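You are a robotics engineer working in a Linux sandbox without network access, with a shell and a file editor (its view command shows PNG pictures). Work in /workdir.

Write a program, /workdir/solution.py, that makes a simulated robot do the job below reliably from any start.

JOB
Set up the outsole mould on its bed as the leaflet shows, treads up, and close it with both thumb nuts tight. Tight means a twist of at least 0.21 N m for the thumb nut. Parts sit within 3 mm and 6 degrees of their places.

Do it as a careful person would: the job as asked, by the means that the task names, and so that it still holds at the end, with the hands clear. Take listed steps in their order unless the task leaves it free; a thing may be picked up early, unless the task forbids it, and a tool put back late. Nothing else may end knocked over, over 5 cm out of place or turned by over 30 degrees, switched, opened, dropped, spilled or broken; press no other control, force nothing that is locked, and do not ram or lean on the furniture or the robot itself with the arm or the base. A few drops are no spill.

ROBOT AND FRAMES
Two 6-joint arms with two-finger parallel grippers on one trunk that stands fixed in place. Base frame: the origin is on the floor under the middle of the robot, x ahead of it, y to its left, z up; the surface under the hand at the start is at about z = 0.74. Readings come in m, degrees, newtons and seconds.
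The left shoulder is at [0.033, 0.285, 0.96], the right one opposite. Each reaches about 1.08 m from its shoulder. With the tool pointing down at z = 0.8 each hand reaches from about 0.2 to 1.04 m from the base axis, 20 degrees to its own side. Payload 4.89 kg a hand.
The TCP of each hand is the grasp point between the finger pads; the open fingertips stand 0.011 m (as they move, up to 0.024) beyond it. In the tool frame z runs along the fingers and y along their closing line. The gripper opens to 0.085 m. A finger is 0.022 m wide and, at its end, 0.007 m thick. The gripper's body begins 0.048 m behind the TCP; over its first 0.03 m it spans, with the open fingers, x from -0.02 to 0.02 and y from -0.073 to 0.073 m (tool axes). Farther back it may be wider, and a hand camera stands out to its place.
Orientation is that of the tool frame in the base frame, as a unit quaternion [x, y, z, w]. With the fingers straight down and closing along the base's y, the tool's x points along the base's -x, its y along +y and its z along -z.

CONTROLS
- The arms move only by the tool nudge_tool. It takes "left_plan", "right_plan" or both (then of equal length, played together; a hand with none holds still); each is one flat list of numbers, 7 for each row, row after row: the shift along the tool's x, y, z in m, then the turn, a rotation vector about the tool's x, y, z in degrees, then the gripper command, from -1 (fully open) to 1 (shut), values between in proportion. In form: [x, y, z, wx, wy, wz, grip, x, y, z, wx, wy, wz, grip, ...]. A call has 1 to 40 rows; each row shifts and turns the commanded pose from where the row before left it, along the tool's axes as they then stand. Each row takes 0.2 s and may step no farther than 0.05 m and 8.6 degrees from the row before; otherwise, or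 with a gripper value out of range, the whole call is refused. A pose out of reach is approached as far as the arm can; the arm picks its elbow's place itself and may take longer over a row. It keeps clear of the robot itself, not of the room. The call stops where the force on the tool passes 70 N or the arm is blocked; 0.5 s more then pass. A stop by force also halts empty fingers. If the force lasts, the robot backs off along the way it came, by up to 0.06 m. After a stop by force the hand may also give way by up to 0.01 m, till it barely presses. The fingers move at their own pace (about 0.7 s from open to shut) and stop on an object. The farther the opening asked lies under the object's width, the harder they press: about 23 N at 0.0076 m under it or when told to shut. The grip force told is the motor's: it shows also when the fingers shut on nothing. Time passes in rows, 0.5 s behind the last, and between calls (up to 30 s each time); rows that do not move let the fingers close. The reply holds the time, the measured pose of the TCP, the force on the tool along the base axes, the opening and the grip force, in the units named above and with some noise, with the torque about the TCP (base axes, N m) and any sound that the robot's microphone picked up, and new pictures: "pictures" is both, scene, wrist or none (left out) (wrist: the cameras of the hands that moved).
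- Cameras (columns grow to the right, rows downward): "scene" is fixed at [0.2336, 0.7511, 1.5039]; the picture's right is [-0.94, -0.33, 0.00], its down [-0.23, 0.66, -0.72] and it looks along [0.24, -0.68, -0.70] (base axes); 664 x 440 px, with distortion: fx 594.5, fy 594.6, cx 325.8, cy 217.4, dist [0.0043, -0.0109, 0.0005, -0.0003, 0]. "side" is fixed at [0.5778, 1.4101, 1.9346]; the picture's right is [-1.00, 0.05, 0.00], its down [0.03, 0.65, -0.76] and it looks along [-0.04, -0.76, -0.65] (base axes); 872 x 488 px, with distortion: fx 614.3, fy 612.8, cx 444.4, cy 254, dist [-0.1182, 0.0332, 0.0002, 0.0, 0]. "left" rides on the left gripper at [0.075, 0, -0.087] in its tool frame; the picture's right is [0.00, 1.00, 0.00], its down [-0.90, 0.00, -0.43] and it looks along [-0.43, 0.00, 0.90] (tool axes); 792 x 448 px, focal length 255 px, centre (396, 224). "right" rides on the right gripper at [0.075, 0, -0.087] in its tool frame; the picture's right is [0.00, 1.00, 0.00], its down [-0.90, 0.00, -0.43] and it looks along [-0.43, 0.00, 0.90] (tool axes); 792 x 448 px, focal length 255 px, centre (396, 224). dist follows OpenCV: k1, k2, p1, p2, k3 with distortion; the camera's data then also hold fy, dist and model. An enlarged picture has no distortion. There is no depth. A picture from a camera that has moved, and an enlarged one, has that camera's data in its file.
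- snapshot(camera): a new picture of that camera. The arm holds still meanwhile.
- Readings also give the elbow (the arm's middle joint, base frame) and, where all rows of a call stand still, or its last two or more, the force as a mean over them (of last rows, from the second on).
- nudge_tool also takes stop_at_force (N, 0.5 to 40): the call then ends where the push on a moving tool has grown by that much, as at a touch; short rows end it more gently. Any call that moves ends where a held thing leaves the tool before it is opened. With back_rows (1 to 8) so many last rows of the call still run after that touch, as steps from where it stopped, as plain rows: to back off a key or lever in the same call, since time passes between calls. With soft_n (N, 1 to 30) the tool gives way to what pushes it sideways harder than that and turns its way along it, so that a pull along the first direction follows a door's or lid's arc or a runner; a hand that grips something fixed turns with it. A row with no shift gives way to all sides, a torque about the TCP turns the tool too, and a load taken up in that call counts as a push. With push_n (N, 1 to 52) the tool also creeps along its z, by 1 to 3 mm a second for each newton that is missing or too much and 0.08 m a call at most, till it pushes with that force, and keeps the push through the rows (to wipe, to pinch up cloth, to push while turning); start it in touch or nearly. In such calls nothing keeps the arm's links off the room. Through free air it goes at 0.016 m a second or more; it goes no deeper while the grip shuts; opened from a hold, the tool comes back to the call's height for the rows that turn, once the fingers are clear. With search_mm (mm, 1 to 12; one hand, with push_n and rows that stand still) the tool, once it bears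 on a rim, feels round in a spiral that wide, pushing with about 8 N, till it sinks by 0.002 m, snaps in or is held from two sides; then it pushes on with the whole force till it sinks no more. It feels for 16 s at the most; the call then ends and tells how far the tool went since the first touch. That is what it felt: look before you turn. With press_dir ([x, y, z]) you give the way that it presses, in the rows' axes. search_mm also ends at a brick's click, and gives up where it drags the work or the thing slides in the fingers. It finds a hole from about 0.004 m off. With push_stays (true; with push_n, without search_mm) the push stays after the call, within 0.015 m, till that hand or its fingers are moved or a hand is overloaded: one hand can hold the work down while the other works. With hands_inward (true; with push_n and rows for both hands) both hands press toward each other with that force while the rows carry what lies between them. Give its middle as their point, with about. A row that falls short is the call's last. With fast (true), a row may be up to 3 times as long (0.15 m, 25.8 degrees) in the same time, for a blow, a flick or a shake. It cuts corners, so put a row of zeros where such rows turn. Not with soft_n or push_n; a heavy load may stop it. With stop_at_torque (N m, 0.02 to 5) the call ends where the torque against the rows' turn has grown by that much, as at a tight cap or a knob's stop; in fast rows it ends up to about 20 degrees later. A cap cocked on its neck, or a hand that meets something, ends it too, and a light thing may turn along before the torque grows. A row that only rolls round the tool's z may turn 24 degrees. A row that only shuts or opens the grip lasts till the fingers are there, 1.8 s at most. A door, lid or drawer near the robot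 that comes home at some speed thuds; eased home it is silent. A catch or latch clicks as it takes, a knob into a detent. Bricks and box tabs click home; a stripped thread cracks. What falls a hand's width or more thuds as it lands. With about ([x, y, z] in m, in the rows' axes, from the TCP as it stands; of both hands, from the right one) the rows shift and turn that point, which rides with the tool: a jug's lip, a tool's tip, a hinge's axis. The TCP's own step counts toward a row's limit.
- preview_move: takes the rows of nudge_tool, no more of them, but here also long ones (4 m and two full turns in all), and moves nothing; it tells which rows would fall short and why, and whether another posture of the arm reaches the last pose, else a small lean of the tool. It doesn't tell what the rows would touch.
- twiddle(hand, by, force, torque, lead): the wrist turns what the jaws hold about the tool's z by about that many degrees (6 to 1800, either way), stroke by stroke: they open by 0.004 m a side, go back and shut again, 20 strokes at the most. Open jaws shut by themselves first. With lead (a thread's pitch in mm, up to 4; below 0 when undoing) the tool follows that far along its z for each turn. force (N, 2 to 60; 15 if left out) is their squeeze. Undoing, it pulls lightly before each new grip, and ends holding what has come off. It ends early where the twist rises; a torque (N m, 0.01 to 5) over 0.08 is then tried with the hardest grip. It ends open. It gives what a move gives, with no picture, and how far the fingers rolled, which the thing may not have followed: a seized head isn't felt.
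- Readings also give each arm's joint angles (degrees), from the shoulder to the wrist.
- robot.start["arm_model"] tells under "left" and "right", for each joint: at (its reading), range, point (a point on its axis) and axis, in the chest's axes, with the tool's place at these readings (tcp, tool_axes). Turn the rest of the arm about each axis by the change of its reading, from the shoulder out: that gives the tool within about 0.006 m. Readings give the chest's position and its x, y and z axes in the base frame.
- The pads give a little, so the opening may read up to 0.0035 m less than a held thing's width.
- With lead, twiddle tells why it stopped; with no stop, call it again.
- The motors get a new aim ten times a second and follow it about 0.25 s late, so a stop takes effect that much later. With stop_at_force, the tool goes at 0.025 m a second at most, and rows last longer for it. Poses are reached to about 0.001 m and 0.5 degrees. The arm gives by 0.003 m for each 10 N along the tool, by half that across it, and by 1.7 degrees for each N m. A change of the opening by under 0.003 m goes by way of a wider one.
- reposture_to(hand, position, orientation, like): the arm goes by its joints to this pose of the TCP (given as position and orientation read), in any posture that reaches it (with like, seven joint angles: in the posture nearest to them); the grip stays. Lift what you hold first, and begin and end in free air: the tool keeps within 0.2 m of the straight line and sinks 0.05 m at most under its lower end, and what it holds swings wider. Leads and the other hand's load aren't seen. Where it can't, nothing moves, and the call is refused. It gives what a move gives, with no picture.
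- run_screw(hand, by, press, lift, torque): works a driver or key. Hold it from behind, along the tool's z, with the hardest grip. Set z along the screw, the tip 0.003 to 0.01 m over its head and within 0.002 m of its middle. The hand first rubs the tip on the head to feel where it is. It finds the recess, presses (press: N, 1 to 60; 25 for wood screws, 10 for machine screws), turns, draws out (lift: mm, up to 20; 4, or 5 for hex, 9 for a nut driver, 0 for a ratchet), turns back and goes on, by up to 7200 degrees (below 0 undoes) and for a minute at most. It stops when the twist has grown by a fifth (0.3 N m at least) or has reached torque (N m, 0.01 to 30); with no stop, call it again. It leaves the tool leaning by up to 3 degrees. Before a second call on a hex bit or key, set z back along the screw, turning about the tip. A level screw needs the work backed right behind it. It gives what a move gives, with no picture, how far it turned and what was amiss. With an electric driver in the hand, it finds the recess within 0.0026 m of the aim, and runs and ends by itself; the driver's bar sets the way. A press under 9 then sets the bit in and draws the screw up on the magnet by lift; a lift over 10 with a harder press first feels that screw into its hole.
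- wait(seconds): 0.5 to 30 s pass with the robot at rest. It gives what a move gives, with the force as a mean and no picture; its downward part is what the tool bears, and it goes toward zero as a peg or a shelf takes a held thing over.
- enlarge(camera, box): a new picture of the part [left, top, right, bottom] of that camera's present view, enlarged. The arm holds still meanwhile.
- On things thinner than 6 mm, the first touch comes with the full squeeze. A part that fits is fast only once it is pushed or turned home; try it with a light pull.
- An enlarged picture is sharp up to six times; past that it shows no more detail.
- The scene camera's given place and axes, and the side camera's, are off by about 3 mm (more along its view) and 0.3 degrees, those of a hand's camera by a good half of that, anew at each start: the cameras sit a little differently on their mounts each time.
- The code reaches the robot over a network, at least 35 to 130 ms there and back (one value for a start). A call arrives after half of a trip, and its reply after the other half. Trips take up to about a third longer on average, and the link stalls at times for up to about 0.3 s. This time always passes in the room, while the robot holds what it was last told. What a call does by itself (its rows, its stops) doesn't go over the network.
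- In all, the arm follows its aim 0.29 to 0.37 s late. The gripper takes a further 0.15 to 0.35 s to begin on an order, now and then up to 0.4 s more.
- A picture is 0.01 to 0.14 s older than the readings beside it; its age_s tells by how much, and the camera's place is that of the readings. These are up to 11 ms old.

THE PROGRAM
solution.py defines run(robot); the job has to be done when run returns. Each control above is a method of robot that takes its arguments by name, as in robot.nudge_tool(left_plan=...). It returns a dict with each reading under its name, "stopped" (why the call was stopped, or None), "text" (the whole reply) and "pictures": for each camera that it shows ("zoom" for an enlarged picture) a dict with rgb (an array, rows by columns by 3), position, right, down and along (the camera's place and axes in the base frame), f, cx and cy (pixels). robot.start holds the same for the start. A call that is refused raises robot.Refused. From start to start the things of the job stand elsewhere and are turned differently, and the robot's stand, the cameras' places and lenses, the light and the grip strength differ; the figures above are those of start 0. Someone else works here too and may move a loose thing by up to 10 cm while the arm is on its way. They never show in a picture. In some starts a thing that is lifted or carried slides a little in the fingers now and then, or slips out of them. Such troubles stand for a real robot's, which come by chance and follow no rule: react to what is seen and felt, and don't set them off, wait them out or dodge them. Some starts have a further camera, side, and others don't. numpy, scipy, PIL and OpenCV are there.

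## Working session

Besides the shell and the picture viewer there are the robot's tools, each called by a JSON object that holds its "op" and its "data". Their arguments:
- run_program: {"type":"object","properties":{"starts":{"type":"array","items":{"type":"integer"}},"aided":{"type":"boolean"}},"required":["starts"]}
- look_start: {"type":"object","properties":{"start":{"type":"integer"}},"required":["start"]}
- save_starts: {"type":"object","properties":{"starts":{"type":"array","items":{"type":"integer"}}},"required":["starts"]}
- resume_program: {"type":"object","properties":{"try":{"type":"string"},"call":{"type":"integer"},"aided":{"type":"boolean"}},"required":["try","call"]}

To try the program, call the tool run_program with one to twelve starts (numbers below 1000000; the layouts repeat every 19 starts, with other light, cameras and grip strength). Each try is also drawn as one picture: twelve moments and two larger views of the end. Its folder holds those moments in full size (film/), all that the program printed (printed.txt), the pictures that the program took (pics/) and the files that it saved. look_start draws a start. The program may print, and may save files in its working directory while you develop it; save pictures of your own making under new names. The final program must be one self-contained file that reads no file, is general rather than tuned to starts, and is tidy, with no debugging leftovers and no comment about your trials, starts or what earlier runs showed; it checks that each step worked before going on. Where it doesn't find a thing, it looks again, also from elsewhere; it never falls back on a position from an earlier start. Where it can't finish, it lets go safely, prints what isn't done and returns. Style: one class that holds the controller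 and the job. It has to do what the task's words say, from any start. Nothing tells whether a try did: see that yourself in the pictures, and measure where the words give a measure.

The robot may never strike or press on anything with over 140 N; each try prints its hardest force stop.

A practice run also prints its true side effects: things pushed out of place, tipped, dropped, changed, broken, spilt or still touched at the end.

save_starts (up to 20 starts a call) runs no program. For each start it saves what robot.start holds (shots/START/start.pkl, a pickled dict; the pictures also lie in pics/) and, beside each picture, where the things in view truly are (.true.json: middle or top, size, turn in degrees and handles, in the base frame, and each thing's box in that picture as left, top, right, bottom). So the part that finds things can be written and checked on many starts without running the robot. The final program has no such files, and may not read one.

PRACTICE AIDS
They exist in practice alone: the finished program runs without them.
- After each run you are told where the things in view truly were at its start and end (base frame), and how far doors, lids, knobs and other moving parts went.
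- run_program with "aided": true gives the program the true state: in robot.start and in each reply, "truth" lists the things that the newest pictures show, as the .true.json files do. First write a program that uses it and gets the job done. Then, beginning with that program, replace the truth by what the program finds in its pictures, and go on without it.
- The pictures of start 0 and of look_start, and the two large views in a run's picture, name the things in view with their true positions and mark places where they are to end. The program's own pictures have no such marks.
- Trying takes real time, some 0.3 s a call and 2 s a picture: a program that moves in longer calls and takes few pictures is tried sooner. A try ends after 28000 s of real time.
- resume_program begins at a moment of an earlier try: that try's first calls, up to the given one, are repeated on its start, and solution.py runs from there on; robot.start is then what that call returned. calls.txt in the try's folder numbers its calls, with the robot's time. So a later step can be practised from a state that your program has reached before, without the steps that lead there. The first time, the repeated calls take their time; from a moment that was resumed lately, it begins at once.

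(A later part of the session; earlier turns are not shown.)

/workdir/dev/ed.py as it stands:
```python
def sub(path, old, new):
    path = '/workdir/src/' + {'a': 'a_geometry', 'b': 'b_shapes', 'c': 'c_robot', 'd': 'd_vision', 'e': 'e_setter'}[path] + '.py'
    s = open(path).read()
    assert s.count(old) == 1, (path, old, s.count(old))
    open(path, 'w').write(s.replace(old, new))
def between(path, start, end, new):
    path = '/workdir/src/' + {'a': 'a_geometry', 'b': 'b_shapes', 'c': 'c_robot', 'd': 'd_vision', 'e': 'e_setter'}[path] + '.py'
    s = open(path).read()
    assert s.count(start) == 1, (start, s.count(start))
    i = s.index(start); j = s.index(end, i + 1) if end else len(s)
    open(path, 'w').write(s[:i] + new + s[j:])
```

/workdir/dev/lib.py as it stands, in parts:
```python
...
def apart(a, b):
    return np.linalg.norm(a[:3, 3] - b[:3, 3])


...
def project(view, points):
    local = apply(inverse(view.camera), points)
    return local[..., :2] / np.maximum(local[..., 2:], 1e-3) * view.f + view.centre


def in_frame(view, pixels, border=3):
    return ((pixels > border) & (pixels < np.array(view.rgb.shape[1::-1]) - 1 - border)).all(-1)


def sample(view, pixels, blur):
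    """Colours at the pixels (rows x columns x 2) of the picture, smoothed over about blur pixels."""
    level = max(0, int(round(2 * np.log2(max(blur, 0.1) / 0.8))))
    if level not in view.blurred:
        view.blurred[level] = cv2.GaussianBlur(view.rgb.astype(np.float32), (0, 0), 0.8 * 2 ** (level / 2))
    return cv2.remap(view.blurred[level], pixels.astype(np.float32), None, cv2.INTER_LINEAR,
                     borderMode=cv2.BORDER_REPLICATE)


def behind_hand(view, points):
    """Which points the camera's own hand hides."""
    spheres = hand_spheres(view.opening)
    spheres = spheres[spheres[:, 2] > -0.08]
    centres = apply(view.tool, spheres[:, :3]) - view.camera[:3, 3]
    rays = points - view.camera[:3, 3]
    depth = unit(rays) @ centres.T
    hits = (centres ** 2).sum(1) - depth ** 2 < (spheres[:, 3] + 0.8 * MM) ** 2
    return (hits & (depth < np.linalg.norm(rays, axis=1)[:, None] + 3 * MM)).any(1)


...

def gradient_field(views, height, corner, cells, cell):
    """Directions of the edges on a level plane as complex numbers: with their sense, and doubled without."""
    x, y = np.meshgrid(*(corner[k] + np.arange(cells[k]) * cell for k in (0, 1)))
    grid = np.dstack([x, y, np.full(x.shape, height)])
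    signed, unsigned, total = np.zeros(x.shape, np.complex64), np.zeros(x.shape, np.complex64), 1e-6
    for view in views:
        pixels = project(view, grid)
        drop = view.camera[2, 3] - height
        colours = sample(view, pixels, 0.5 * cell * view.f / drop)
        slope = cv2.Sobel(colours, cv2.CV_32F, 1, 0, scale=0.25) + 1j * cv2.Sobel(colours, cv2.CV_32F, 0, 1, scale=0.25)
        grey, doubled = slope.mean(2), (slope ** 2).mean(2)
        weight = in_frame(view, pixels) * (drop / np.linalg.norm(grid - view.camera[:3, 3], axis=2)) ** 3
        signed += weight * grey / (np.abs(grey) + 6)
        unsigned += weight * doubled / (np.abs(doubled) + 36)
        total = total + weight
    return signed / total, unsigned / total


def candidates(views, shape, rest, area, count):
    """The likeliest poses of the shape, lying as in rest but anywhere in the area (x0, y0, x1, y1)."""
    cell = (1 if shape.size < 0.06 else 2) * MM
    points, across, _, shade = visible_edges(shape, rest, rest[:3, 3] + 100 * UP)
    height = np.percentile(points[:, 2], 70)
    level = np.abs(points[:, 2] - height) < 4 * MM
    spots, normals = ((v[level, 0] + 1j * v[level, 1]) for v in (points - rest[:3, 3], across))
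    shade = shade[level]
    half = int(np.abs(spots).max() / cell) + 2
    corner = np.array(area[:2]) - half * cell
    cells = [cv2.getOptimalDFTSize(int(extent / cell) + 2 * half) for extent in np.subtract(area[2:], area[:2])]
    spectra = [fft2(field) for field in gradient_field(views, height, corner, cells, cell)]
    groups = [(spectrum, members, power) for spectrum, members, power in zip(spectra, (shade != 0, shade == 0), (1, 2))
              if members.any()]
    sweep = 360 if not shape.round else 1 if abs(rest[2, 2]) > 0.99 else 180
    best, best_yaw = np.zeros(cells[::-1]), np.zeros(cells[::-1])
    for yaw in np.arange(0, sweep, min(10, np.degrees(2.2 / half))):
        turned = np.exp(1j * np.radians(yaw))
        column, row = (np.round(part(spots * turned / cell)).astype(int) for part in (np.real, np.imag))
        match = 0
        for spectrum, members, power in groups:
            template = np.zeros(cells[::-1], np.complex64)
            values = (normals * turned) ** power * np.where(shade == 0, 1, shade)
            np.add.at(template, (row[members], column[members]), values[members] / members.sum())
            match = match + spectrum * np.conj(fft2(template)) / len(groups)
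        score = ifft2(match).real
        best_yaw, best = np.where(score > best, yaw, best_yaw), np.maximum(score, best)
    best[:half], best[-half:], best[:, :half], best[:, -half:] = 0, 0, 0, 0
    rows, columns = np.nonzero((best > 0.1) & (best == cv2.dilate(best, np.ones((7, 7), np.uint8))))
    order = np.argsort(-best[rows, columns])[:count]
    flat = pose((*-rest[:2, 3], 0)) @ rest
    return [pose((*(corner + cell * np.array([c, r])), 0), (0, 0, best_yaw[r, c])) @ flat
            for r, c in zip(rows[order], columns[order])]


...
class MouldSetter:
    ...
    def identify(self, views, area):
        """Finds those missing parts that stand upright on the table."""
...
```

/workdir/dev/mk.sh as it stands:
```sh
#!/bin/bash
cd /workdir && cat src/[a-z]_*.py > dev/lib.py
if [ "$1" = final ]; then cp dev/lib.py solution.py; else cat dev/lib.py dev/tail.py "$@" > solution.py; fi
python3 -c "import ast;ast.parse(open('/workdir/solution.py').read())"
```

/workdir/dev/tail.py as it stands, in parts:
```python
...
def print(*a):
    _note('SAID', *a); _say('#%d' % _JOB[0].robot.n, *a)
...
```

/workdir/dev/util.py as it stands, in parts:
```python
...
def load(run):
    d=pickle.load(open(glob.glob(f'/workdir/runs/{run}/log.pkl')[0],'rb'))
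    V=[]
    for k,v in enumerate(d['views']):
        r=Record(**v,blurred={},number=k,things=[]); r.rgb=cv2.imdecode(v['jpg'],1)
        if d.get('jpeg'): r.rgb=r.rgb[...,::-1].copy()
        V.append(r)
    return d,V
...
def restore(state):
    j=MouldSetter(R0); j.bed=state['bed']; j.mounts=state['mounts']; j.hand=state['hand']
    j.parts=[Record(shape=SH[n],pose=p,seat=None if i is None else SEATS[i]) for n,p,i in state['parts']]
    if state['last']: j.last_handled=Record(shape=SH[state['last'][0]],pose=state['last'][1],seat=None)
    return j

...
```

{"op": "run_program", "data": {"starts": [127,128,129,130,131,132,133,134,135,136,137,138], "aided": true}}

```text
start 127: the program ran to its end; ended at 1247 s after 410 calls; force stops 0; side effects: none; picture: runs/017_start127/film.png
truly, at the start (base frame, m): heel tread insert middle [0.72, -0.138, 0.748], turned -96.0 degrees; arch tread insert middle [0.462, -0.452, 0.748], turned 31.0 degrees; toe tread insert middle [0.579, -0.519, 0.748], turned 122.0 degrees; size button middle [0.334, -0.113, 0.75], turned -178.0 degrees; guide pin middle [0.687, -0.363, 0.763], turned 29.0 degrees; guide pin middle [0.404, -0.124, 0.763], turned 130.0 degrees; guide pin middle [0.334, -0.192, 0.763], turned -170.0 degrees; guide pin middle [0.457, -0.165, 0.763], turned 136.0 degrees; side ring middle [0.399, 0.196, 0.75], turned 41.0 degrees; side ring middle [0.773, 0.432, 0.75], turned 176.0 degrees; mould lid middle [0.773, 0.226, 0.757], turned -179.0 degrees; sprue bush middle [0.511, -0.333, 0.749], turned 161.0 degrees; thumb nut middle [0.662, -0.496, 0.748], turned -90.0 degrees; thumb nut middle [0.464, -0.071, 0.748], turned 22.0 degrees
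truly, at the end (base frame, m): heel tread insert middle [0.57, 0.056, 0.767], turned -90.0 degrees; arch tread insert middle [0.57, 0.002, 0.767], turned -90.0 degrees; toe tread insert middle [0.57, -0.055, 0.767], turned -90.0 degrees; size button middle [0.569, 0.002, 0.769], turned 176.0 degrees; guide pin middle [0.523, -0.078, 0.776], turned 59.0 degrees; guide pin middle [0.523, 0.078, 0.776], turned 100.0 degrees; guide pin middle [0.617, -0.078, 0.776], turned 145.0 degrees; guide pin middle [0.617, 0.078, 0.776], turned 151.0 degrees; side ring middle [0.539, 0.0, 0.775], turned -90.0 degrees; side ring middle [0.601, 0.0, 0.775], turned -90.0 degrees; mould lid middle [0.57, 0.0, 0.801], turned -90.0 degrees; sprue bush middle [0.57, 0.061, 0.795], turned -168.0 degrees; thumb nut middle [0.57, -0.118, 0.8], turned -55.0 degrees; thumb nut middle [0.57, 0.118, 0.8], turned 13.0 degrees; heel pod middle [0.495, 0.58, 0.747], turned -90.0 degrees; light module middle [0.565, 0.565, 0.747], turned -82.0 degrees
#410 The mould is set up and closed.

start 128: the program did not end by itself; ended at 105 s after 66 calls; force stops 0; side effects: none; picture: runs/017_start128/film.png
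truly, at the start (base frame, m): heel tread insert middle [0.465, -0.105, 0.748], turned -105.0 degrees; arch tread insert middle [0.512, -0.371, 0.748], turned 125.0 degrees; toe tread insert middle [0.447, -0.492, 0.748], turned -171.0 degrees; size button middle [0.747, -0.125, 0.75], turned 13.0 degrees; guide pin middle [0.685, -0.203, 0.763], turned 91.0 degrees; guide pin middle [0.726, -0.386, 0.763], turned -15.0 degrees; guide pin middle [0.766, -0.429, 0.763], turned 14.0 degrees; guide pin middle [0.464, -0.173, 0.763], turned 60.0 degrees; side ring middle [0.462, 0.258, 0.75], turned 82.0 degrees; side ring middle [0.661, 0.255, 0.75], turned -84.0 degrees; mould lid middle [0.846, 0.321, 0.757], turned -122.0 degrees; sprue bush middle [0.644, -0.548, 0.749], turned 144.0 degrees; thumb nut middle [0.518, -0.256, 0.748], turned -77.0 degrees; thumb nut middle [0.605, -0.226, 0.748], turned 116.0 degrees; trial outsole middle [0.915, -0.439, 0.744], turned -4.0 degrees; trial outsole middle [0.915, -0.539, 0.744], turned 5.0 degrees
truly, at the end (base frame, m): heel tread insert middle [0.465, -0.105, 0.748], turned -105.0 degrees; arch tread insert middle [0.512, -0.371, 0.748], turned 125.0 degrees; toe tread insert middle [0.447, -0.492, 0.748], turned -171.0 degrees; size button middle [0.747, -0.125, 0.75], turned 13.0 degrees; guide pin middle [0.685, -0.203, 0.763], turned 91.0 degrees; guide pin middle [0.726, -0.386, 0.763], turned -15.0 degrees; guide pin middle [0.766, -0.429, 0.763], turned 14.0 degrees; guide pin middle [0.464, -0.173, 0.763], turned 60.0 degrees; side ring middle [0.462, 0.258, 0.75], turned 82.0 degrees; side ring middle [0.661, 0.255, 0.75], turned -84.0 degrees; mould lid middle [0.846, 0.321, 0.757], turned -122.0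 degrees; sprue bush middle [0.644, -0.548, 0.749], turned 144.0 degrees; thumb nut middle [0.518, -0.256, 0.748], turned -77.0 degrees; thumb nut middle [0.605, -0.226, 0.748], turned 116.0 degrees; arch support middle [0.695, 0.505, 0.747], turned -97.0 degrees; light module middle [0.615, 0.515, 0.747], turned -82.0 degrees

start 129: the program did not end by itself; ended at 109 s after 66 calls; force stops 0; side effects: none; picture: runs/017_start129/film.png
truly, at the start (base frame, m): heel tread insert middle [0.459, -0.017, 0.748], turned 178.0 degrees; arch tread insert middle [0.574, -0.493, 0.748], turned 48.0 degrees; toe tread insert middle [0.317, -0.225, 0.748], turned 134.0 degrees; size button middle [0.73, -0.098, 0.75], turned -152.0 degrees; guide pin middle [0.331, -0.374, 0.763], turned -164.0 degrees; guide pin middle [0.724, 0.038, 0.763], turned -35.0 degrees; guide pin middle [0.708, -0.186, 0.763], turned -67.0 degrees; guide pin middle [0.746, -0.337, 0.763], turned -149.0 degrees; side ring middle [0.361, 0.126, 0.75], turned 46.0 degrees; side ring middle [0.574, 0.279, 0.75], turned 66.0 degrees; mould lid middle [0.763, 0.319, 0.757], turned -93.0 degrees; sprue bush middle [0.534, -0.406, 0.749], turned -106.0 degrees; thumb nut middle [0.558, -0.286, 0.748], turned 168.0 degrees; thumb nut middle [0.486, -0.198, 0.748], turned 18.0 degrees; trial outsole middle [0.866, -0.389, 0.744], turned -4.0 degrees; trial outsole middle [0.866, -0.489, 0.744], turned 5.0 degrees
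truly, at the end (base frame, m): heel tread insert middle [0.459, -0.017, 0.748], turned 178.0 degrees; arch tread insert middle [0.574, -0.493, 0.748], turned 48.0 degrees; toe tread insert middle [0.317, -0.225, 0.748], turned 134.0 degrees; size button middle [0.73, -0.098, 0.75], turned -152.0 degrees; guide pin middle [0.331, -0.374, 0.763], turned -164.0 degrees; guide pin middle [0.724, 0.038, 0.763], turned -35.0 degrees; guide pin middle [0.708, -0.186, 0.763], turned -67.0 degrees; guide pin middle [0.746, -0.337, 0.763], turned -149.0 degrees; side ring middle [0.361, 0.126, 0.75], turned 46.0 degrees; side ring middle [0.574, 0.279, 0.75], turned 66.0 degrees; mould lid middle [0.763, 0.319, 0.757], turned -93.0 degrees; sprue bush middle [0.534, -0.406, 0.749], turned -106.0 degrees; thumb nut middle [0.558, -0.286, 0.748], turned 168.0 degrees; thumb nut middle [0.486, -0.198, 0.748], turned 18.0 degrees; arch support middle [0.645, 0.555, 0.747], turned -97.0 degrees; light module middle [0.565, 0.565, 0.747], turned -82.0 degrees

start 130: the program ran to its end; ended at 1286 s after 431 calls; force stops 0; side effects: none; picture: runs/017_start130/film.png
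truly, at the start (base frame, m): heel tread insert middle [0.81, -0.505, 0.748], turned 131.0 degrees; arch tread insert middle [0.631, -0.427, 0.748], turned 20.0 degrees; toe tread insert middle [0.575, -0.302, 0.748], turned -73.0 degrees; size button middle [0.478, -0.23, 0.75], turned -146.0 degrees; guide pin middle [0.518, -0.144, 0.763], turned -68.0 degrees; guide pin middle [0.43, -0.326, 0.763], turned 123.0 degrees; guide pin middle [0.787, -0.389, 0.763], turned 178.0 degrees; guide pin middle [0.823, -0.302, 0.763], turned 132.0 degrees; side ring middle [0.549, 0.19, 0.75], turned 107.0 degrees; side ring middle [0.68, 0.15, 0.75], turned -101.0 degrees; mould lid middle [0.854, 0.222, 0.757], turned -71.0 degrees; sprue bush middle [0.611, -0.579, 0.749], turned -11.0 degrees; thumb nut middle [0.651, -0.328, 0.748], turned -159.0 degrees; thumb nut middle [0.463, -0.504, 0.748], turned 161.0 degrees
truly, at the end (base frame, m): heel tread insert middle [0.67, -0.044, 0.767], turned -90.0 degrees; arch tread insert middle [0.671, -0.099, 0.767], turned -90.0 degrees; toe tread insert middle [0.671, -0.155, 0.767], turned -90.0 degrees; size button middle [0.671, -0.099, 0.769], turned -150.0 degrees; guide pin middle [0.717, -0.178, 0.776], turned -114.0 degrees; guide pin middle [0.623, -0.022, 0.776], turned 123.0 degrees; guide pin middle [0.623, -0.178, 0.776], turned -151.0 degrees; guide pin middle [0.717, -0.022, 0.776], turned 139.0 degrees; side ring middle [0.639, -0.099, 0.775], turned -90.0 degrees; side ring middle [0.702, -0.1, 0.775], turned -90.0 degrees; mould lid middle [0.671, -0.1, 0.801], turned -90.0 degrees; sprue bush middle [0.672, -0.04, 0.795], turned 65.0 degrees; thumb nut middle [0.67, -0.218, 0.8], turned 150.0 degrees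; thumb nut middle [0.67, 0.018, 0.8], turned -165.0 degrees; heel pod middle [0.595, 0.48, 0.747], turned -90.0 degrees; heel pod middle [0.6, 0.54, 0.747], turned -90.0 degrees
#87 Looking again: the toe insert is not between the fingers.
#431 The mould is set up and closed.

start 131: the program did not end by itself; ended at 106 s after 66 calls; force stops 0; side effects: none; picture: runs/017_start131/film.png
truly, at the start (base frame, m): heel tread insert middle [0.483, -0.239, 0.748], turned 16.0 degrees; arch tread insert middle [0.331, -0.272, 0.748], turned 5.0 degrees; toe tread insert middle [0.426, -0.427, 0.748], turned -52.0 degrees; size button middle [0.569, -0.359, 0.75], turned -64.0 degrees; guide pin middle [0.47, -0.072, 0.746], turned 107.0 degrees; guide pin middle [0.392, -0.025, 0.763], turned 58.0 degrees; guide pin middle [0.668, -0.224, 0.763], turned -140.0 degrees; guide pin middle [0.702, -0.544, 0.763], turned -20.0 degrees; side ring middle [0.383, 0.309, 0.75], turned 110.0 degrees; side ring middle [0.524, 0.228, 0.75], turned -94.0 degrees; mould lid middle [0.799, 0.271, 0.757], turned -128.0 degrees; sprue bush middle [0.696, -0.088, 0.749], turned -43.0 degrees; thumb nut middle [0.398, -0.119, 0.748], turned 163.0 degrees; thumb nut middle [0.655, -0.381, 0.748], turned -157.0 degrees; leaflet middle [0.853, -0.119, 0.873], turned -98.0 degrees; trial outsole middle [0.866, -0.439, 0.744], turned -4.0 degrees
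truly, at the end (base frame, m): heel tread insert middle [0.483, -0.239, 0.748], turned 16.0 degrees; arch tread insert middle [0.331, -0.272, 0.748], turned 5.0 degrees; toe tread insert middle [0.426, -0.427, 0.748], turned -52.0 degrees; size button middle [0.569, -0.359, 0.75], turned -64.0 degrees; guide pin middle [0.47, -0.072, 0.746], turned 107.0 degrees; guide pin middle [0.392, -0.025, 0.763], turned 58.0 degrees; guide pin middle [0.668, -0.224, 0.763], turned -140.0 degrees; guide pin middle [0.702, -0.544, 0.763], turned -20.0 degrees; side ring middle [0.383, 0.309, 0.75], turned 110.0 degrees; side ring middle [0.524, 0.228, 0.75], turned -94.0 degrees; mould lid middle [0.799, 0.271, 0.757], turned -128.0 degrees; sprue bush middle [0.696, -0.088, 0.749], turned -43.0 degrees; thumb nut middle [0.398, -0.119, 0.748], turned 163.0 degrees; thumb nut middle [0.655, -0.381, 0.748], turned -157.0 degrees; arch support middle [0.645, 0.505, 0.747], turned -97.0 degrees; light module middle [0.565, 0.515, 0.747], turned -82.0 degrees

start 132: the program did not end by itself; ended at 114 s after 66 calls; force stops 0; side effects: none; picture: runs/017_start132/film.png
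truly, at the start (base frame, m): heel tread insert middle [0.76, -0.519, 0.748], turned 19.0 degrees; arch tread insert middle [0.382, -0.319, 0.748], turned -55.0 degrees; toe tread insert middle [0.553, -0.515, 0.748], turned 153.0 degrees; size button middle [0.71, -0.058, 0.75], turned 100.0 degrees; guide pin middle [0.471, 0.02, 0.763], turned -165.0 degrees; guide pin middle [0.648, -0.202, 0.763], turned 55.0 degrees; guide pin middle [0.608, -0.329, 0.763], turned -29.0 degrees; guide pin middle [0.548, -0.385, 0.763], turned -30.0 degrees; side ring middle [0.443, 0.141, 0.75], turned -9.0 degrees; side ring middle [0.635, 0.218, 0.75], turned -81.0 degrees; mould lid middle [0.865, 0.256, 0.757], turned 114.0 degrees; sprue bush middle [0.556, -0.281, 0.749], turned 102.0 degrees; thumb nut middle [0.756, -0.02, 0.748], turned -162.0 degrees; thumb nut middle [0.768, -0.234, 0.748], turned 0.0 degrees; leaflet middle [0.907, -0.14, 0.873], turned -90.0 degrees
truly, at the end (base frame, m): heel tread insert middle [0.76, -0.519, 0.748], turned 19.0 degrees; arch tread insert middle [0.382, -0.319, 0.748], turned -55.0 degrees; toe tread insert middle [0.553, -0.515, 0.748], turned 153.0 degrees; size button middle [0.71, -0.058, 0.75], turned 100.0 degrees; guide pin middle [0.471, 0.02, 0.763], turned -165.0 degrees; guide pin middle [0.648, -0.202, 0.763], turned 55.0 degrees; guide pin middle [0.608, -0.329, 0.763], turned -29.0 degrees; guide pin middle [0.548, -0.385, 0.763], turned -30.0 degrees; side ring middle [0.443, 0.141, 0.75], turned -9.0 degrees; side ring middle [0.635, 0.218, 0.75], turned -81.0 degrees; mould lid middle [0.865, 0.256, 0.757], turned 114.0 degrees; sprue bush middle [0.556, -0.281, 0.749], turned 102.0 degrees; thumb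 nut middle [0.756, -0.02, 0.748], turned -162.0 degrees; thumb nut middle [0.768, -0.234, 0.748], turned 0.0 degrees; arch support middle [0.695, 0.505, 0.747], turned -97.0 degrees; light module middle [0.615, 0.515, 0.747], turned -82.0 degrees

start 133: the program ran to its end; ended at 1544 s after 541 calls; force stops 0; side effects: none; picture: runs/017_start133/film.png
truly, at the start (base frame, m): heel tread insert middle [0.383, -0.089, 0.748], turned -128.0 degrees; arch tread insert middle [0.529, -0.3, 0.748], turned -95.0 degrees; toe tread insert middle [0.374, -0.45, 0.748], turned -14.0 degrees; size button middle [0.719, -0.097, 0.75], turned 171.0 degrees; guide pin middle [0.484, -0.039, 0.763], turned 42.0 degrees; guide pin middle [0.665, -0.321, 0.763], turned 28.0 degrees; guide pin middle [0.68, -0.379, 0.763], turned 44.0 degrees; guide pin middle [0.733, -0.25, 0.763], turned -146.0 degrees; side ring middle [0.352, 0.132, 0.75], turned 139.0 degrees; side ring middle [0.59, 0.259, 0.75], turned -120.0 degrees; mould lid middle [0.789, 0.318, 0.757], turned 103.0 degrees; sprue bush middle [0.418, -0.2, 0.749], turned 7.0 degrees; thumb nut middle [0.682, -0.191, 0.748], turned -12.0 degrees; thumb nut middle [0.448, -0.266, 0.748], turned 47.0 degrees
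truly, at the end (base frame, m): heel tread insert middle [0.57, 0.056, 0.767], turned -90.0 degrees; arch tread insert middle [0.571, 0.0, 0.767], turned -90.0 degrees; toe tread insert middle [0.57, -0.055, 0.767], turned -90.0 degrees; size button middle [0.571, 0.0, 0.769], turned -175.0 degrees; guide pin middle [0.523, -0.078, 0.776], turned 72.0 degrees; guide pin middle [0.617, -0.078, 0.776], turned 14.0 degrees; guide pin middle [0.523, 0.078, 0.776], turned 34.0 degrees; guide pin middle [0.617, 0.078, 0.776], turned -117.0 degrees; side ring middle [0.539, 0.0, 0.775], turned -90.0 degrees; side ring middle [0.601, 0.001, 0.775], turned -90.0 degrees; mould lid middle [0.571, 0.0, 0.801], turned -90.0 degrees; sprue bush middle [0.571, 0.06, 0.795], turned 13.0 degrees; thumb nut middle [0.57, -0.118, 0.8], turned -22.0 degrees; thumb nut middle [0.57, 0.118, 0.8], turned 17.0 degrees; heel pod middle [0.495, 0.58, 0.747], turned -90.0 degrees; light module middle [0.565, 0.565, 0.747], turned -82.0 degrees
#178 Looking again: the guide pin slipped out of the fingers.
#284 Looking again: the yellow side ring slipped out of the fingers.
#376 Looking again: the sprue bush slipped out of the fingers.
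#541 The mould is set up and closed.

start 134: the program ran to its end; ended at 1405 s after 464 calls; force stops 0; side effects: none; picture: runs/017_start134/film.png
truly, at the start (base frame, m): heel tread insert middle [0.561, -0.146, 0.748], turned 91.0 degrees; arch tread insert middle [0.635, -0.332, 0.748], turned 97.0 degrees; toe tread insert middle [0.897, -0.336, 0.748], turned 15.0 degrees; size button middle [0.879, -0.425, 0.75], turned 88.0 degrees; guide pin middle [0.688, -0.037, 0.763], turned -156.0 degrees; guide pin middle [0.612, -0.195, 0.763], turned -13.0 degrees; guide pin middle [0.829, -0.178, 0.763], turned 25.0 degrees; guide pin middle [0.905, -0.211, 0.763], turned -166.0 degrees; side ring middle [0.548, 0.105, 0.75], turned 45.0 degrees; side ring middle [0.782, 0.345, 0.75], turned -99.0 degrees; mould lid middle [0.994, 0.315, 0.757], turned 136.0 degrees; sprue bush middle [0.721, -0.489, 0.749], turned 122.0 degrees; thumb nut middle [0.692, -0.436, 0.748], turned -146.0 degrees; thumb nut middle [0.913, -0.119, 0.748], turned 95.0 degrees
truly, at the end (base frame, m): heel tread insert middle [0.77, 0.056, 0.767], turned -90.0 degrees; arch tread insert middle [0.771, 0.0, 0.767], turned -89.0 degrees; toe tread insert middle [0.771, -0.056, 0.767], turned -89.0 degrees; size button middle [0.771, 0.0, 0.769], turned 139.0 degrees; guide pin middle [0.723, -0.078, 0.776], turned -131.0 degrees; guide pin middle [0.817, 0.078, 0.776], turned 34.0 degrees; guide pin middle [0.723, 0.078, 0.776], turned 25.0 degrees; guide pin middle [0.817, -0.078, 0.776], turned 177.0 degrees; side ring middle [0.739, -0.001, 0.775], turned -90.0 degrees; side ring middle [0.802, 0.0, 0.775], turned -90.0 degrees; mould lid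 middle [0.771, 0.0, 0.801], turned -90.0 degrees; sprue bush middle [0.771, 0.06, 0.795], turned -134.0 degrees; thumb nut middle [0.77, -0.118, 0.8], turned -129.0 degrees; thumb nut middle [0.77, 0.118, 0.8], turned 60.0 degrees
#223 Looking again: the blue side ring slipped out of the fingers.
#464 The mould is set up and closed.

start 135: the program ran to its end; ended at 1817 s after 620 calls; force stops 0; side effects: none; picture: runs/017_start135/film.png
truly, at the start (base frame, m): heel tread insert middle [0.755, -0.278, 0.748], turned -148.0 degrees; arch tread insert middle [0.746, -0.452, 0.748], turned -103.0 degrees; toe tread insert middle [0.518, -0.415, 0.748], turned 153.0 degrees; size button middle [0.612, -0.308, 0.75], turned -113.0 degrees; guide pin middle [0.527, -0.135, 0.763], turned -7.0 degrees; guide pin middle [0.487, -0.009, 0.763], turned -175.0 degrees; guide pin middle [0.524, 0.05, 0.763], turned -49.0 degrees; guide pin middle [0.502, -0.196, 0.763], turned -165.0 degrees; side ring middle [0.407, 0.287, 0.75], turned -98.0 degrees; side ring middle [0.761, 0.198, 0.75], turned -91.0 degrees; mould lid middle [0.908, 0.353, 0.757], turned 76.0 degrees; sprue bush middle [0.754, -0.17, 0.749], turned 76.0 degrees; thumb nut middle [0.543, -0.334, 0.748], turned -7.0 degrees; thumb nut middle [0.405, -0.091, 0.748], turned -39.0 degrees
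truly, at the end (base frame, m): heel tread insert middle [0.62, 0.056, 0.767], turned -90.0 degrees; arch tread insert middle [0.62, 0.001, 0.767], turned -90.0 degrees; toe tread insert middle [0.621, -0.055, 0.767], turned -90.0 degrees; size button middle [0.619, 0.0, 0.769], turned -7.0 degrees; guide pin middle [0.573, -0.078, 0.776], turned 8.0 degrees; guide pin middle [0.667, 0.078, 0.776], turned -175.0 degrees; guide pin middle [0.573, 0.078, 0.776], turned -34.0 degrees; guide pin middle [0.667, -0.078, 0.776], turned 149.0 degrees; side ring middle [0.589, 0.0, 0.775], turned -90.0 degrees; side ring middle [0.651, 0.0, 0.775], turned -90.0 degrees; mould lid middle [0.619, 0.001, 0.801], turned -90.0 degrees; sprue bush middle [0.62, 0.061, 0.795], turned 91.0 degrees; thumb nut middle [0.62, -0.118, 0.8], turned -56.0 degrees; thumb nut middle [0.62, 0.118, 0.8], turned -40.0 degrees; heel pod middle [0.545, 0.58, 0.747], turned -90.0 degrees; heel pod middle [0.55, 0.64, 0.747], turned -90.0 degrees
#72 Looking again: the heel insert is not between the fingers.
#172 Looking again: the arch insert slipped out of the fingers.
#242 Looking again: the size button slipped out of the fingers.
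#297 Looking again: the size button slipped out of the fingers.
#620 The mould is set up and closed.

start 136: the program ran to its end; ended at 1312 s after 449 calls; force stops 0; side effects: none; picture: runs/017_start136/film.png
truly, at the start (base frame, m): heel tread insert middle [0.775, 0.038, 0.748], turned -109.0 degrees; arch tread insert middle [0.538, -0.219, 0.748], turned 9.0 degrees; toe tread insert middle [0.743, -0.303, 0.748], turned 45.0 degrees; size button middle [0.614, -0.231, 0.75], turned -83.0 degrees; guide pin middle [0.799, -0.422, 0.763], turned 157.0 degrees; guide pin middle [0.733, -0.13, 0.763], turned -120.0 degrees; guide pin middle [0.697, -0.474, 0.763], turned 17.0 degrees; guide pin middle [0.768, -0.233, 0.763], turned -69.0 degrees; side ring middle [0.457, 0.195, 0.75], turned 144.0 degrees; side ring middle [0.697, 0.279, 0.75], turned -103.0 degrees; mould lid middle [0.839, 0.324, 0.757], turned -90.0 degrees; sprue bush middle [0.509, -0.147, 0.749], turned -67.0 degrees; thumb nut middle [0.44, -0.058, 0.748], turned -61.0 degrees; thumb nut middle [0.504, -0.5, 0.748], turned 97.0 degrees
truly, at the end (base frame, m): heel tread insert middle [0.62, 0.056, 0.767], turned -90.0 degrees; arch tread insert middle [0.62, 0.002, 0.767], turned -90.0 degrees; toe tread insert middle [0.621, -0.054, 0.767], turned -90.0 degrees; size button middle [0.62, 0.003, 0.769], turned -49.0 degrees; guide pin middle [0.573, 0.078, 0.776], turned -113.0 degrees; guide pin middle [0.667, 0.078, 0.776], turned -103.0 degrees; guide pin middle [0.573, -0.078, 0.776], turned 108.0 degrees; guide pin middle [0.667, -0.078, 0.776], turned -100.0 degrees; side ring middle [0.589, 0.001, 0.775], turned -90.0 degrees; side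 ring middle [0.652, 0.001, 0.775], turned -90.0 degrees; mould lid middle [0.62, 0.0, 0.801], turned -90.0 degrees; sprue bush middle [0.62, 0.059, 0.795], turned -51.0 degrees; thumb nut middle [0.62, 0.118, 0.8], turned -30.0 degrees; thumb nut middle [0.62, -0.118, 0.8], turned 98.0 degrees; heel pod middle [0.545, 0.58, 0.747], turned -90.0 degrees; heel pod middle [0.55, 0.64, 0.747], turned -90.0 degrees
#259 Looking again: the lid slipped out of the fingers.
#449 The mould is set up and closed.

start 137: the program ran to its end; ended at 1500 s after 466 calls; force stops 0; side effects: none; picture: runs/017_start137/film.png
truly, at the start (base frame, m): heel tread insert middle [0.615, -0.045, 0.748], turned 105.0 degrees; arch tread insert middle [0.543, -0.288, 0.748], turned 11.0 degrees; toe tread insert middle [0.729, -0.378, 0.748], turned -120.0 degrees; size button middle [0.871, -0.041, 0.75], turned 5.0 degrees; guide pin middle [0.876, -0.335, 0.763], turned -14.0 degrees; guide pin middle [0.895, -0.133, 0.763], turned 39.0 degrees; guide pin middle [0.668, -0.272, 0.763], turned 164.0 degrees; guide pin middle [0.86, -0.48, 0.763], turned 83.0 degrees; side ring middle [0.588, 0.265, 0.75], turned -156.0 degrees; side ring middle [0.796, 0.306, 0.75], turned -99.0 degrees; mould lid middle [1.015, 0.358, 0.757], turned 38.0 degrees; sprue bush middle [0.613, -0.258, 0.749], turned -66.0 degrees; thumb nut middle [0.627, -0.403, 0.748], turned 162.0 degrees; thumb nut middle [0.702, -0.499, 0.748], turned 138.0 degrees
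truly, at the end (base frame, m): heel tread insert middle [0.769, 0.056, 0.767], turned -90.0 degrees; arch tread insert middle [0.77, 0.001, 0.767], turned -90.0 degrees; toe tread insert middle [0.771, -0.055, 0.767], turned -90.0 degrees; size button middle [0.77, 0.002, 0.769], turned 4.0 degrees; guide pin middle [0.817, -0.078, 0.776], turned -43.0 degrees; guide pin middle [0.723, 0.079, 0.776], turned 25.0 degrees; guide pin middle [0.817, 0.078, 0.776], turned -166.0 degrees; guide pin middle [0.723, -0.077, 0.776], turned -171.0 degrees; side ring middle [0.739, 0.001, 0.775], turned -90.0 degrees; side ring middle [0.802, 0.0, 0.775], turned -90.0 degrees; mould lid middle [0.77, 0.0, 0.801], turned -90.0 degrees; sprue bush middle [0.77, 0.06, 0.795], turned -36.0 degrees; thumb nut middle [0.77, 0.118, 0.8], turned -171.0 degrees; thumb nut middle [0.77, -0.118, 0.8], turned 176.0 degrees
#244 Looking again: there is no free way for the hand.
#466 The mould is set up and closed.

start 138: the program ran to its end; ended at 1805 s after 605 calls; force stops 0; side effects: none; picture: runs/017_start138/film.png
truly, at the start (base frame, m): heel tread insert middle [0.467, -0.078, 0.748], turned 160.0 degrees; arch tread insert middle [0.483, -0.511, 0.748], turned 21.0 degrees; toe tread insert middle [0.37, -0.19, 0.748], turned -58.0 degrees; size button middle [0.722, -0.384, 0.75], turned -170.0 degrees; guide pin middle [0.639, -0.322, 0.763], turned 19.0 degrees; guide pin middle [0.69, -0.208, 0.763], turned 89.0 degrees; guide pin middle [0.785, -0.396, 0.763], turned 4.0 degrees; guide pin middle [0.785, -0.267, 0.763], turned -74.0 degrees; side ring middle [0.385, 0.293, 0.75], turned -66.0 degrees; side ring middle [0.607, 0.233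, 0.75], turned 92.0 degrees; mould lid middle [0.834, 0.263, 0.757], turned 46.0 degrees; sprue bush middle [0.726, -0.343, 0.749], turned 98.0 degrees; thumb nut middle [0.512, -0.181, 0.748], turned -107.0 degrees; thumb nut middle [0.547, -0.331, 0.748], turned -65.0 degrees; trial outsole middle [0.916, -0.439, 0.744], turned -4.0 degrees; leaflet middle [0.913, -0.118, 0.873], turned -90.0 degrees
truly, at the end (base frame, m): heel tread insert middle [0.619, 0.005, 0.767], turned -90.0 degrees; arch tread insert middle [0.62, -0.049, 0.767], turned -90.0 degrees; toe tread insert middle [0.621, -0.105, 0.767], turned -90.0 degrees; size button middle [0.619, -0.05, 0.769], turned -98.0 degrees; guide pin middle [0.573, 0.028, 0.776], turned 26.0 degrees; guide pin middle [0.573, -0.128, 0.776], turned 12.0 degrees; guide pin middle [0.667, -0.128, 0.776], turned -11.0 degrees; guide pin middle [0.667, 0.028, 0.776], turned -47.0 degrees; side ring middle [0.589, -0.051, 0.775], turned -90.0 degrees; side ring middle [0.651, -0.051, 0.775], turned -90.0 degrees; mould lid middle [0.62, -0.05, 0.801], turned -90.0 degrees; sprue bush middle [0.621, 0.011, 0.795], turned 130.0 degrees; thumb nut middle [0.62, 0.068, 0.8], turned -161.0 degrees; thumb nut middle [0.62, -0.168, 0.8], turned 2.0 degrees; heel pod middle [0.545, 0.53, 0.747], turned -90.0 degrees; heel pod middle [0.55, 0.59, 0.747], turned -90.0 degrees
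#71 Looking again: the heel insert slipped out of the fingers.
#245 Looking again: the guide pin does not go down into its place.
#434 Looking again: the thumb nut slipped out of the fingers.
#487 Looking again: the thumb nut slipped out of the fingers.
#605 The mould is set up and closed.
```

```bash
cd /workdir; for s in 128 129 131 132; do echo == $s; ls runs/017_start$s; tail -c 600 runs/017_start$s/printed.txt; tail -4 runs/017_start$s/log.txt 2>/dev/null | cut -c1-200; tail -2 runs/017_start$s/calls.txt | cut -c1-200; done; free -m; cat /sys/fs/cgroup/memory.max /sys/fs/cgroup/memory.peak /sys/fs/cgroup/memory.events 2>/dev/null; dmesg 2>/dev/null | tail -5
```

```text
== 128
calls.txt
film
film.png
log.txt
pics
printed.txt
solution.py
    #65 t=105 nudge l 8  -> <[854.1 312.2 974.7] [ 0.1 -0.1  0.2]> w=84.9 g=0 F=[-0.07, -0.19, 0.23] T=[0.0, -0.02, 0.02] 
       TEXT ["left joints allow a turn about the tool's z of: [170.0, -170.0]"]
    #66 view30
    identify [view15, view16, view17 ...16] [ 0.25 -0.63  0.99  0.48]
65 104.7 s nudge_tool
66 104.8 s enlarge
== 129
calls.txt
film
film.png
log.txt
pics
printed.txt
solution.py
    #65 t=109 nudge l 8  -> <[807.  361.5 977.6] [-0.   0.1 -0.1]> w=85.2 g=0 F=[0.23, -0.23, 0.36] T=[-0.01, 0.0, 0.01] 
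       TEXT ["left joints allow a turn about the tool's z of: [170.0, -180.0]"]
    #66 view30
    identify [view15, view16, view17 ...16] [ 0.2  -0.58  0.94  0.53]
65 108.6 s nudge_tool
66 108.6 s enlarge
== 131
calls.txt
film
film.png
log.txt
pics
printed.txt
solution.py
    #66 view30
    identify [view15, view16, view17 ...16] [ 0.2  -0.63  0.94  0.48]
    = identify None (83.2s)
    hunt guide pin [view15, view16, view17 ...16] [ 0.2  -0.63  0.94  0.48]
65 105.7 s nudge_tool
66 105.8 s enlarge
== 132
calls.txt
film
film.png
log.txt
pics
printed.txt
solution.py
    #65 t=114 nudge l 8  -> <[857.7 309.5 977.4] [ 0.  0. -0.]> w=85.0 g=0 F=[0.61, -0.02, 0.03] T=[0.0, -0.01, -0.02] 
       TEXT ["left joints allow a turn about the tool's z of: [170.0, -170.0]"]
    #66 view30
    identify [view15, view16, view17 ...16] [ 0.25 -0.63  0.99  0.48]
65 114.1 s nudge_tool
66 114.2 s enlarge
               total        used        free      shared  buff/cache   available
Mem:            3984         348        3423          13         446        3636
Swap:              0           0           0
```

```bash
cd /workdir/dev; cat > t40.py <<'E'
from util import *
import resource, sys, cProfile, pstats
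rss=lambda: resource.getrusage(resource.RUSAGE_SELF).ru_maxrss/1024
print('import',rss())
d=pickle.load(open('/workdir/runs/%s/log.pkl'%sys.argv[1],'rb'))
V=[]
for k,v in list(enumerate(d['views']))[:33]:
    if 'survey' in v['by'] and 'hunt' not in v['by']:
        r=Record(**v,blurred={},number=k,things=[]); r.rgb=cv2.imdecode(v['jpg'],1)[...,::-1].copy(); V.append(r)
j=restore(d['states'][0]); want=d['states'][1]['parts']; del d
print('loaded',rss(),len(V),V[0].rgb.shape,V[0].f)
table=np.tile(j.bed[:2,3],2)+(-0.37,-0.58,0.37,0.53)
pr=cProfile.Profile(); t=time.process_time(); pr.enable()
j.identify(V,table)
pr.disable()
print('identify',rss(),'%.0fs'%(time.process_time()-t),len(j.parts),[sorted(v.blurred) for v in V[:4]])
print(np.array([min(apart(p.pose,w[1]) for w in want if w[0]==p.shape.name)*1e3 for p in j.parts]))
if len(sys.argv)>2: pstats.Stats(pr).sort_stats('tottime').print_stats(10)
E
PYTHONPATH=.:$PYTHONPATH python3 t40.py 017_start127 p | cut -c1-150 | grep -v '^$'
```

```text
import 111.37109375
loaded 141.7578125 16 (448, 792, 3) 532.9
identify 606.52734375 69s 14 [[0, 1, 2], [0, 1, 2], [0, 1, 2], [0, 1, 2]]
[0.01 0.01 0.   0.01 0.01 0.02 0.   0.01 0.01 0.01 0.01 0.   0.01 0.03]
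         2124629 function calls (2124621 primitive calls) in 67.953 seconds
   Ordered by: internal time
   List reduced from 277 to 10 due to restriction <10>
   ncalls  tottime  percall  cumtime  percall filename:lineno(function)
     2139   20.377    0.010   20.377    0.010 {built-in method scipy.fft._pocketfft.pypocketfft.c2c}
       10   13.309    1.331   62.422    6.242 /workdir/dev/lib.py:771(candidates)
    52934   10.302    0.000   10.302    0.000 {method 'reduce' of 'numpy.ufunc' objects}
       10    6.777    0.678   27.575    2.757 /workdir/dev/lib.py:753(gradient_field)
    15593    3.532    0.000    6.424    0.000 /workdir/dev/lib.py:516(project)
    32022    2.594    0.000    2.601    0.000 /workdir/dev/lib.py:49(apply)
     7300    1.371    0.000    1.371    0.000 {remap}
     8954    1.062    0.000    2.827    0.000 /workdir/dev/lib.py:521(in_frame)
```

```bash
cd /workdir/dev; cat > e50.py <<'E'
from ed import *
between('d','def sample(view','def behind_hand','''def sample(view, pixels, blur):
    """Colours at the pixels (rows x columns x 2) of the picture, smoothed over about blur pixels."""
    level = max(0, int(round(2 * np.log2(max(blur, 0.1) / 0.8))))
    if level not in view.blurred:
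        view.blurred[level] = cv2.GaussianBlur(view.rgb.astype(np.uint16) * 256, (0, 0), 0.8 * 2 ** (level / 2))
    return cv2.remap(view.blurred[level], pixels.astype(np.float32), None, cv2.INTER_LINEAR,
                     borderMode=cv2.BORDER_REPLICATE).astype(np.float32) / 256


''')
between('d','def gradient_field','def candidates','''def gradient_field(views, height, corner, cells, cell):
    """Directions of the edges on a level plane as complex numbers: with their sense, and doubled without."""
    x, y = (corner[k] + np.arange(cells[k]) * cell for k in (0, 1))
    fields, total = np.zeros((2, len(y), len(x)), np.complex64), np.full((len(y), len(x)), 1e-6, np.float32)
    for view in views:
        seen = 8 * np.argwhere(in_frame(view, project(view, level_grid(x[::8], y[::8], height))))
        if not len(seen):
            continue
        rows, columns = (slice(max(0, low - 8), high + 9) for low, high in zip(seen.min(0), seen.max(0)))
        grid, drop = level_grid(x[columns], y[rows], height), view.camera[2, 3] - height
        pixels = project(view, grid)
        colours = sample(view, pixels, 0.5 * cell * view.f / drop)
        slope = cv2.Sobel(colours, cv2.CV_32F, 1, 0, scale=0.25) + 1j * cv2.Sobel(colours, cv2.CV_32F, 0, 1, scale=0.25)
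        grey, doubled = slope.mean(2), (slope ** 2).mean(2)
        weight = in_frame(view, pixels) * (drop / np.linalg.norm(grid - view.camera[:3, 3], axis=2)) ** 3
        fields[0, rows, columns] += weight * grey / (np.abs(grey) + 6)
        fields[1, rows, columns] += weight * doubled / (np.abs(doubled) + 36)
        total[rows, columns] += weight
    return fields / total


''')
sub('d','def gradient_field(','''def level_grid(x, y, height):
    return np.stack(np.broadcast_arrays(x, y[:, None], height), axis=2)


def gradient_field(''')
sub('d','best, best_yaw = np.zeros(cells[::-1]), np.zeros(cells[::-1])','best, best_yaw = np.zeros((2, *cells[::-1]), np.float32)')
sub('d','best_yaw, best = np.where(score > best, yaw, best_yaw), np.maximum(score, best)','best_yaw[score > best], best = yaw, np.maximum(score, best)')
E
cat ed.py; PYTHONPATH=.:$PYTHONPATH python3 e50.py && ./mk.sh && PYTHONPATH=.:$PYTHONPATH python3 t40.py 017_start127 p | cut -c1-150 | grep -v '^$'
```

```text
def sub(path, old, new):
    path = '/workdir/src/' + {'a': 'a_geometry', 'b': 'b_shapes', 'c': 'c_robot', 'd': 'd_vision', 'e': 'e_setter'}[path] + '.py'
    s = open(path).read()
    assert s.count(old) == 1, (path, old, s.count(old))
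    open(path, 'w').write(s.replace(old, new))
def between(path, start, end, new):
    path = '/workdir/src/' + {'a': 'a_geometry', 'b': 'b_shapes', 'c': 'c_robot', 'd': 'd_vision', 'e': 'e_setter'}[path] + '.py'
    s = open(path).read()
    assert s.count(start) == 1, (start, s.count(start))
    i = s.index(start); j = s.index(end, i + 1) if end else len(s)
    open(path, 'w').write(s[:i] + new + s[j:])
import 111.6015625
loaded 141.8125 16 (448, 792, 3) 532.9
identify 299.37890625 37s 14 [[0, 1, 2], [0, 1, 2], [0, 1, 2], [0, 1, 2]]
[0.01 0.   0.01 0.01 0.   0.02 0.   0.01 0.02 0.01 0.01 0.   0.   0.02]
         2155617 function calls (2155609 primitive calls) in 37.022 seconds
   Ordered by: internal time
   List reduced from 278 to 10 due to restriction <10>
   ncalls  tottime  percall  cumtime  percall filename:lineno(function)
     2139   16.523    0.008   16.523    0.008 {built-in method scipy.fft._pocketfft.pypocketfft.c2c}
       10   10.021    1.002   32.012    3.201 /workdir/dev/lib.py:778(candidates)
    53412    1.710    0.000    1.710    0.000 {method 'reduce' of 'numpy.ufunc' objects}
       10    1.005    0.100    4.341    0.434 /workdir/dev/lib.py:757(gradient_field)
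    15753    0.770    0.000    1.778    0.000 /workdir/dev/lib.py:516(project)
    32182    0.766    0.000    0.772    0.000 /workdir/dev/lib.py:49(apply)
    10269    0.588    0.000    0.588    0.000 {built-in method numpy.zeros}
     7300    0.578    0.000    0.578    0.000 {remap}
     2213    0.463    0.000    3.541    0.002 /workdir/dev/lib.py:579(find_edges)
```

```bash
cd /workdir; show(){ grep -v "joints allow" runs/$1/log.txt | grep -B$3 -m1 "SAID.*$2" | cut -c1-230; echo; }; show 017_start130 "not between" 12; show 017_start135 "not between" 12; show 017_start137 "no free way" 14
```

```text
     fetch [toe insert<[ 574.2 -301.8  740. ] [ -0.    0.  -72.7]>] toe insert<[55.  0. 19.] [0. 0. 0.]>
      direct_plan [toe insert<[ 574.2 -301.8  740. ] [ -0.    0.  -72.7]>] toe insert<[55.  0. 19.] [0. 0. 0.]>
      = direct_plan {part=toe insert<[ 574.2 -301.8  740. ] [ -0.    0.  -72.7]> hand=right width=0.0547 hold=<[ 3.   0.  28.1] [90.  0.  0.]> cost=3.0372} 
      set_in {part=toe insert<[ 574.2 -301.8  740. ] [ -0.    0.  -72.7]> hand=right width=0.0547 hold=<[ 3.   0.  28.1] [90.  0.  0.]> cost=3.0372} toe insert<[55.  0. 19.] [0. 0. 0.]>
       pick {part=toe insert<[ 574.2 -301.8  740. ] [ -0.    0.  -72.7]> hand=right width=0.0547 hold=<[ 3.   0.  28.1] [90.  0.  0.]> cost=3.0372}
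        reach {part=toe insert<[ 574.2 -301.8  740. ] [ -0.    0.  -72.7]> hand=right width=0.0547 hold=<[ 3.   0.  28.1] [90.  0.  0.]> cost=3.0372}
         #83 t=155 nudge r 14  -> <[ 575.6 -300.3  840.1] [17.1 -0.2 -0.5]> w=71.1 g=0 F=[0.01, -0.03, -0.03] T=[0.01, -0.03, 0.01] 
         #84 view35
         #85 t=160 nudge r 19 {'stop_at_force': 4} -> <[ 577.5 -300.6  766.9] [17.1  0.4 -0.1]> w=71.1 g=0 F=[-0.13, -0.01, -0.02] T=[0.0, 0.02, 0.0] 
        SEEN toe insert 0.97 <[ 574.5 -301.6  740. ] [ -0.    0.  -72.7]>
        #86 t=162 nudge r 2  -> <[ 577.5 -300.6  767. ] [17.1  0.4 -0.1]> w=0.0 g=36 F=[0.09, 0.07, -0.14] T=[-0.02, 0.01, 0.01] 
        #87 t=164 nudge r 2  -> <[ 577.5 -300.6  767. ] [17.1  0.4 -0.1]> w=70.3 g=0 F=[-0.24, -0.02, 0.17] T=[0.0, -0.01, -0.05] 
   SAID Looking again: the toe insert is not between the fingers.

      direct_plan [heel insert<[ 754.7 -277.3  740. ] [  -0.     0.  -147.9]>] heel insert<[-55.4   0.   19. ] [0. 0. 0.]>
      = direct_plan {part=heel insert<[ 754.7 -277.3  740. ] [  -0.     0.  -147.9]> hand=right width=0.0566 hold=<[-13.4   0.   27.7] [-180.   -0.    0.]> cost=3.8933} 
      set_in {part=heel insert<[ 754.7 -277.3  740. ] [  -0.     0.  -147.9]> hand=right width=0.0566 hold=<[-13.4   0.   27.7] [-180.   -0.    0.]> cost=3.8933} heel insert<[-55.4   0.   19. ] [0. 0. 0.]>
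       pick {part=heel insert<[ 754.7 -277.3  740. ] [  -0.     0.  -147.9]> hand=right width=0.0566 hold=<[-13.4   0.   27.7] [-180.   -0.    0.]> cost=3.8933}
        reach {part=heel insert<[ 754.7 -277.3  740. ] [  -0.     0.  -147.9]> hand=right width=0.0566 hold=<[-13.4   0.   27.7] [-180.   -0.    0.]> cost=3.8933}
         #67 t=116 nudge l 18  -> <[ 330.4  392.2 1001.6] [ 0.1  0.  -0.1]> w=85.1 g=0 F=[-0.61, 0.25, 0.1] T=[0.01, 0.01, 0.05] 
         #68 t=121 nudge r 16  -> <[ 741.7 -286.1  837.4] [31.9  0.  -0.1]> w=73.4 g=0 F=[0.33, 0.31, 0.02] T=[0.01, -0.02, -0.01] 
         #69 view31
         #70 t=126 nudge r 19 {'stop_at_force': 4} -> <[ 743.  -285.4  767.3] [32.4  0.  -0.1]> w=73.4 g=0 F=[-0.02, -0.11, -0.01] T=[-0.02, 0.0, 0.0] 
        SEEN heel insert 0.96 <[ 755.1 -276.9  740. ] [  -0.     0.  -147.7]>
        #71 t=128 nudge r 2  -> <[ 743.  -285.4  767.3] [32.4  0.  -0.1]> w=0.0 g=20 F=[0.12, -0.16, -0.1] T=[-0.01, 0.02, 0.02] 
        #72 t=130 nudge r 2  -> <[ 743.  -285.4  767.3] [32.4  0.  -0.1]> w=72.9 g=0 F=[-0.09, 0.1, -0.06] T=[0.02, 0.01, -0.02] 
   SAID Looking again: the heel insert is not between the fingers.

      set_in {part=lid<[1015.3  357.5  740. ] [ 0.  -0.  37.6]> hand=left width=0.0200 hold=<[ 7.9  0.  36.1] [ 0. -0. 15.]> cost=3.6958} lid<[ 0.  0. 45.] [0. 0. 0.]>
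       pick {part=lid<[1015.3  357.5  740. ] [ 0.  -0.  37.6]> hand=left width=0.0200 hold=<[ 7.9  0.  36.1] [ 0. -0. 15.]> cost=3.6958}
        reach {part=lid<[1015.3  357.5  740. ] [ 0.  -0.  37.6]> hand=left width=0.0200 hold=<[ 7.9  0.  36.1] [ 0. -0. 15.]> cost=3.6958}
         #239 t=555 nudge l 16  -> <[1016.4  356.7  848. ] [ 37.6   8.9 -11.9]> w=36.4 g=0 F=[-0.02, 0.37, 0.07] T=[0.03, 0.03, 0.03] 
         #240 view81
         #241 t=560 nudge l 19 {'stop_at_force': 4} -> <[1014.6  355.2  776.2] [ 37.6   8.9 -11.9]> w=36.4 g=0 F=[0.01, 0.0, -0.02] T=[0.03, -0.02, 0.01] 
        SEEN lid 0.81 <[1015.5  357.8  740. ] [ 0.  -0.  37.6]>
        #242 t=562 nudge l 2  -> <[1014.4  355.4  776.2] [ 37.5   9.2 -11.8]> w=20.3 g=22 F=[-0.36, 0.35, 0.45] T=[-0.09, -0.02, -0.04] 
        #243 t=565 nudge l 11  -> <[1014.8  355.9  858.7] [ 37.5   9.1 -11.8]> w=20.3 g=22 F=[-0.37, 0.29, -4.78] T=[-0.01, -0.02, -0.01] 
        check_hold
         #244 view82
        HOLD lid [0.79 0.8 ] [ 0.02 -0.84 -0.  ] [ 0.33 -0.04  0.07]
        = check_hold 0.0012 
       put f 0.0210 8
   SAID Looking again: there is no free way for the hand.
```

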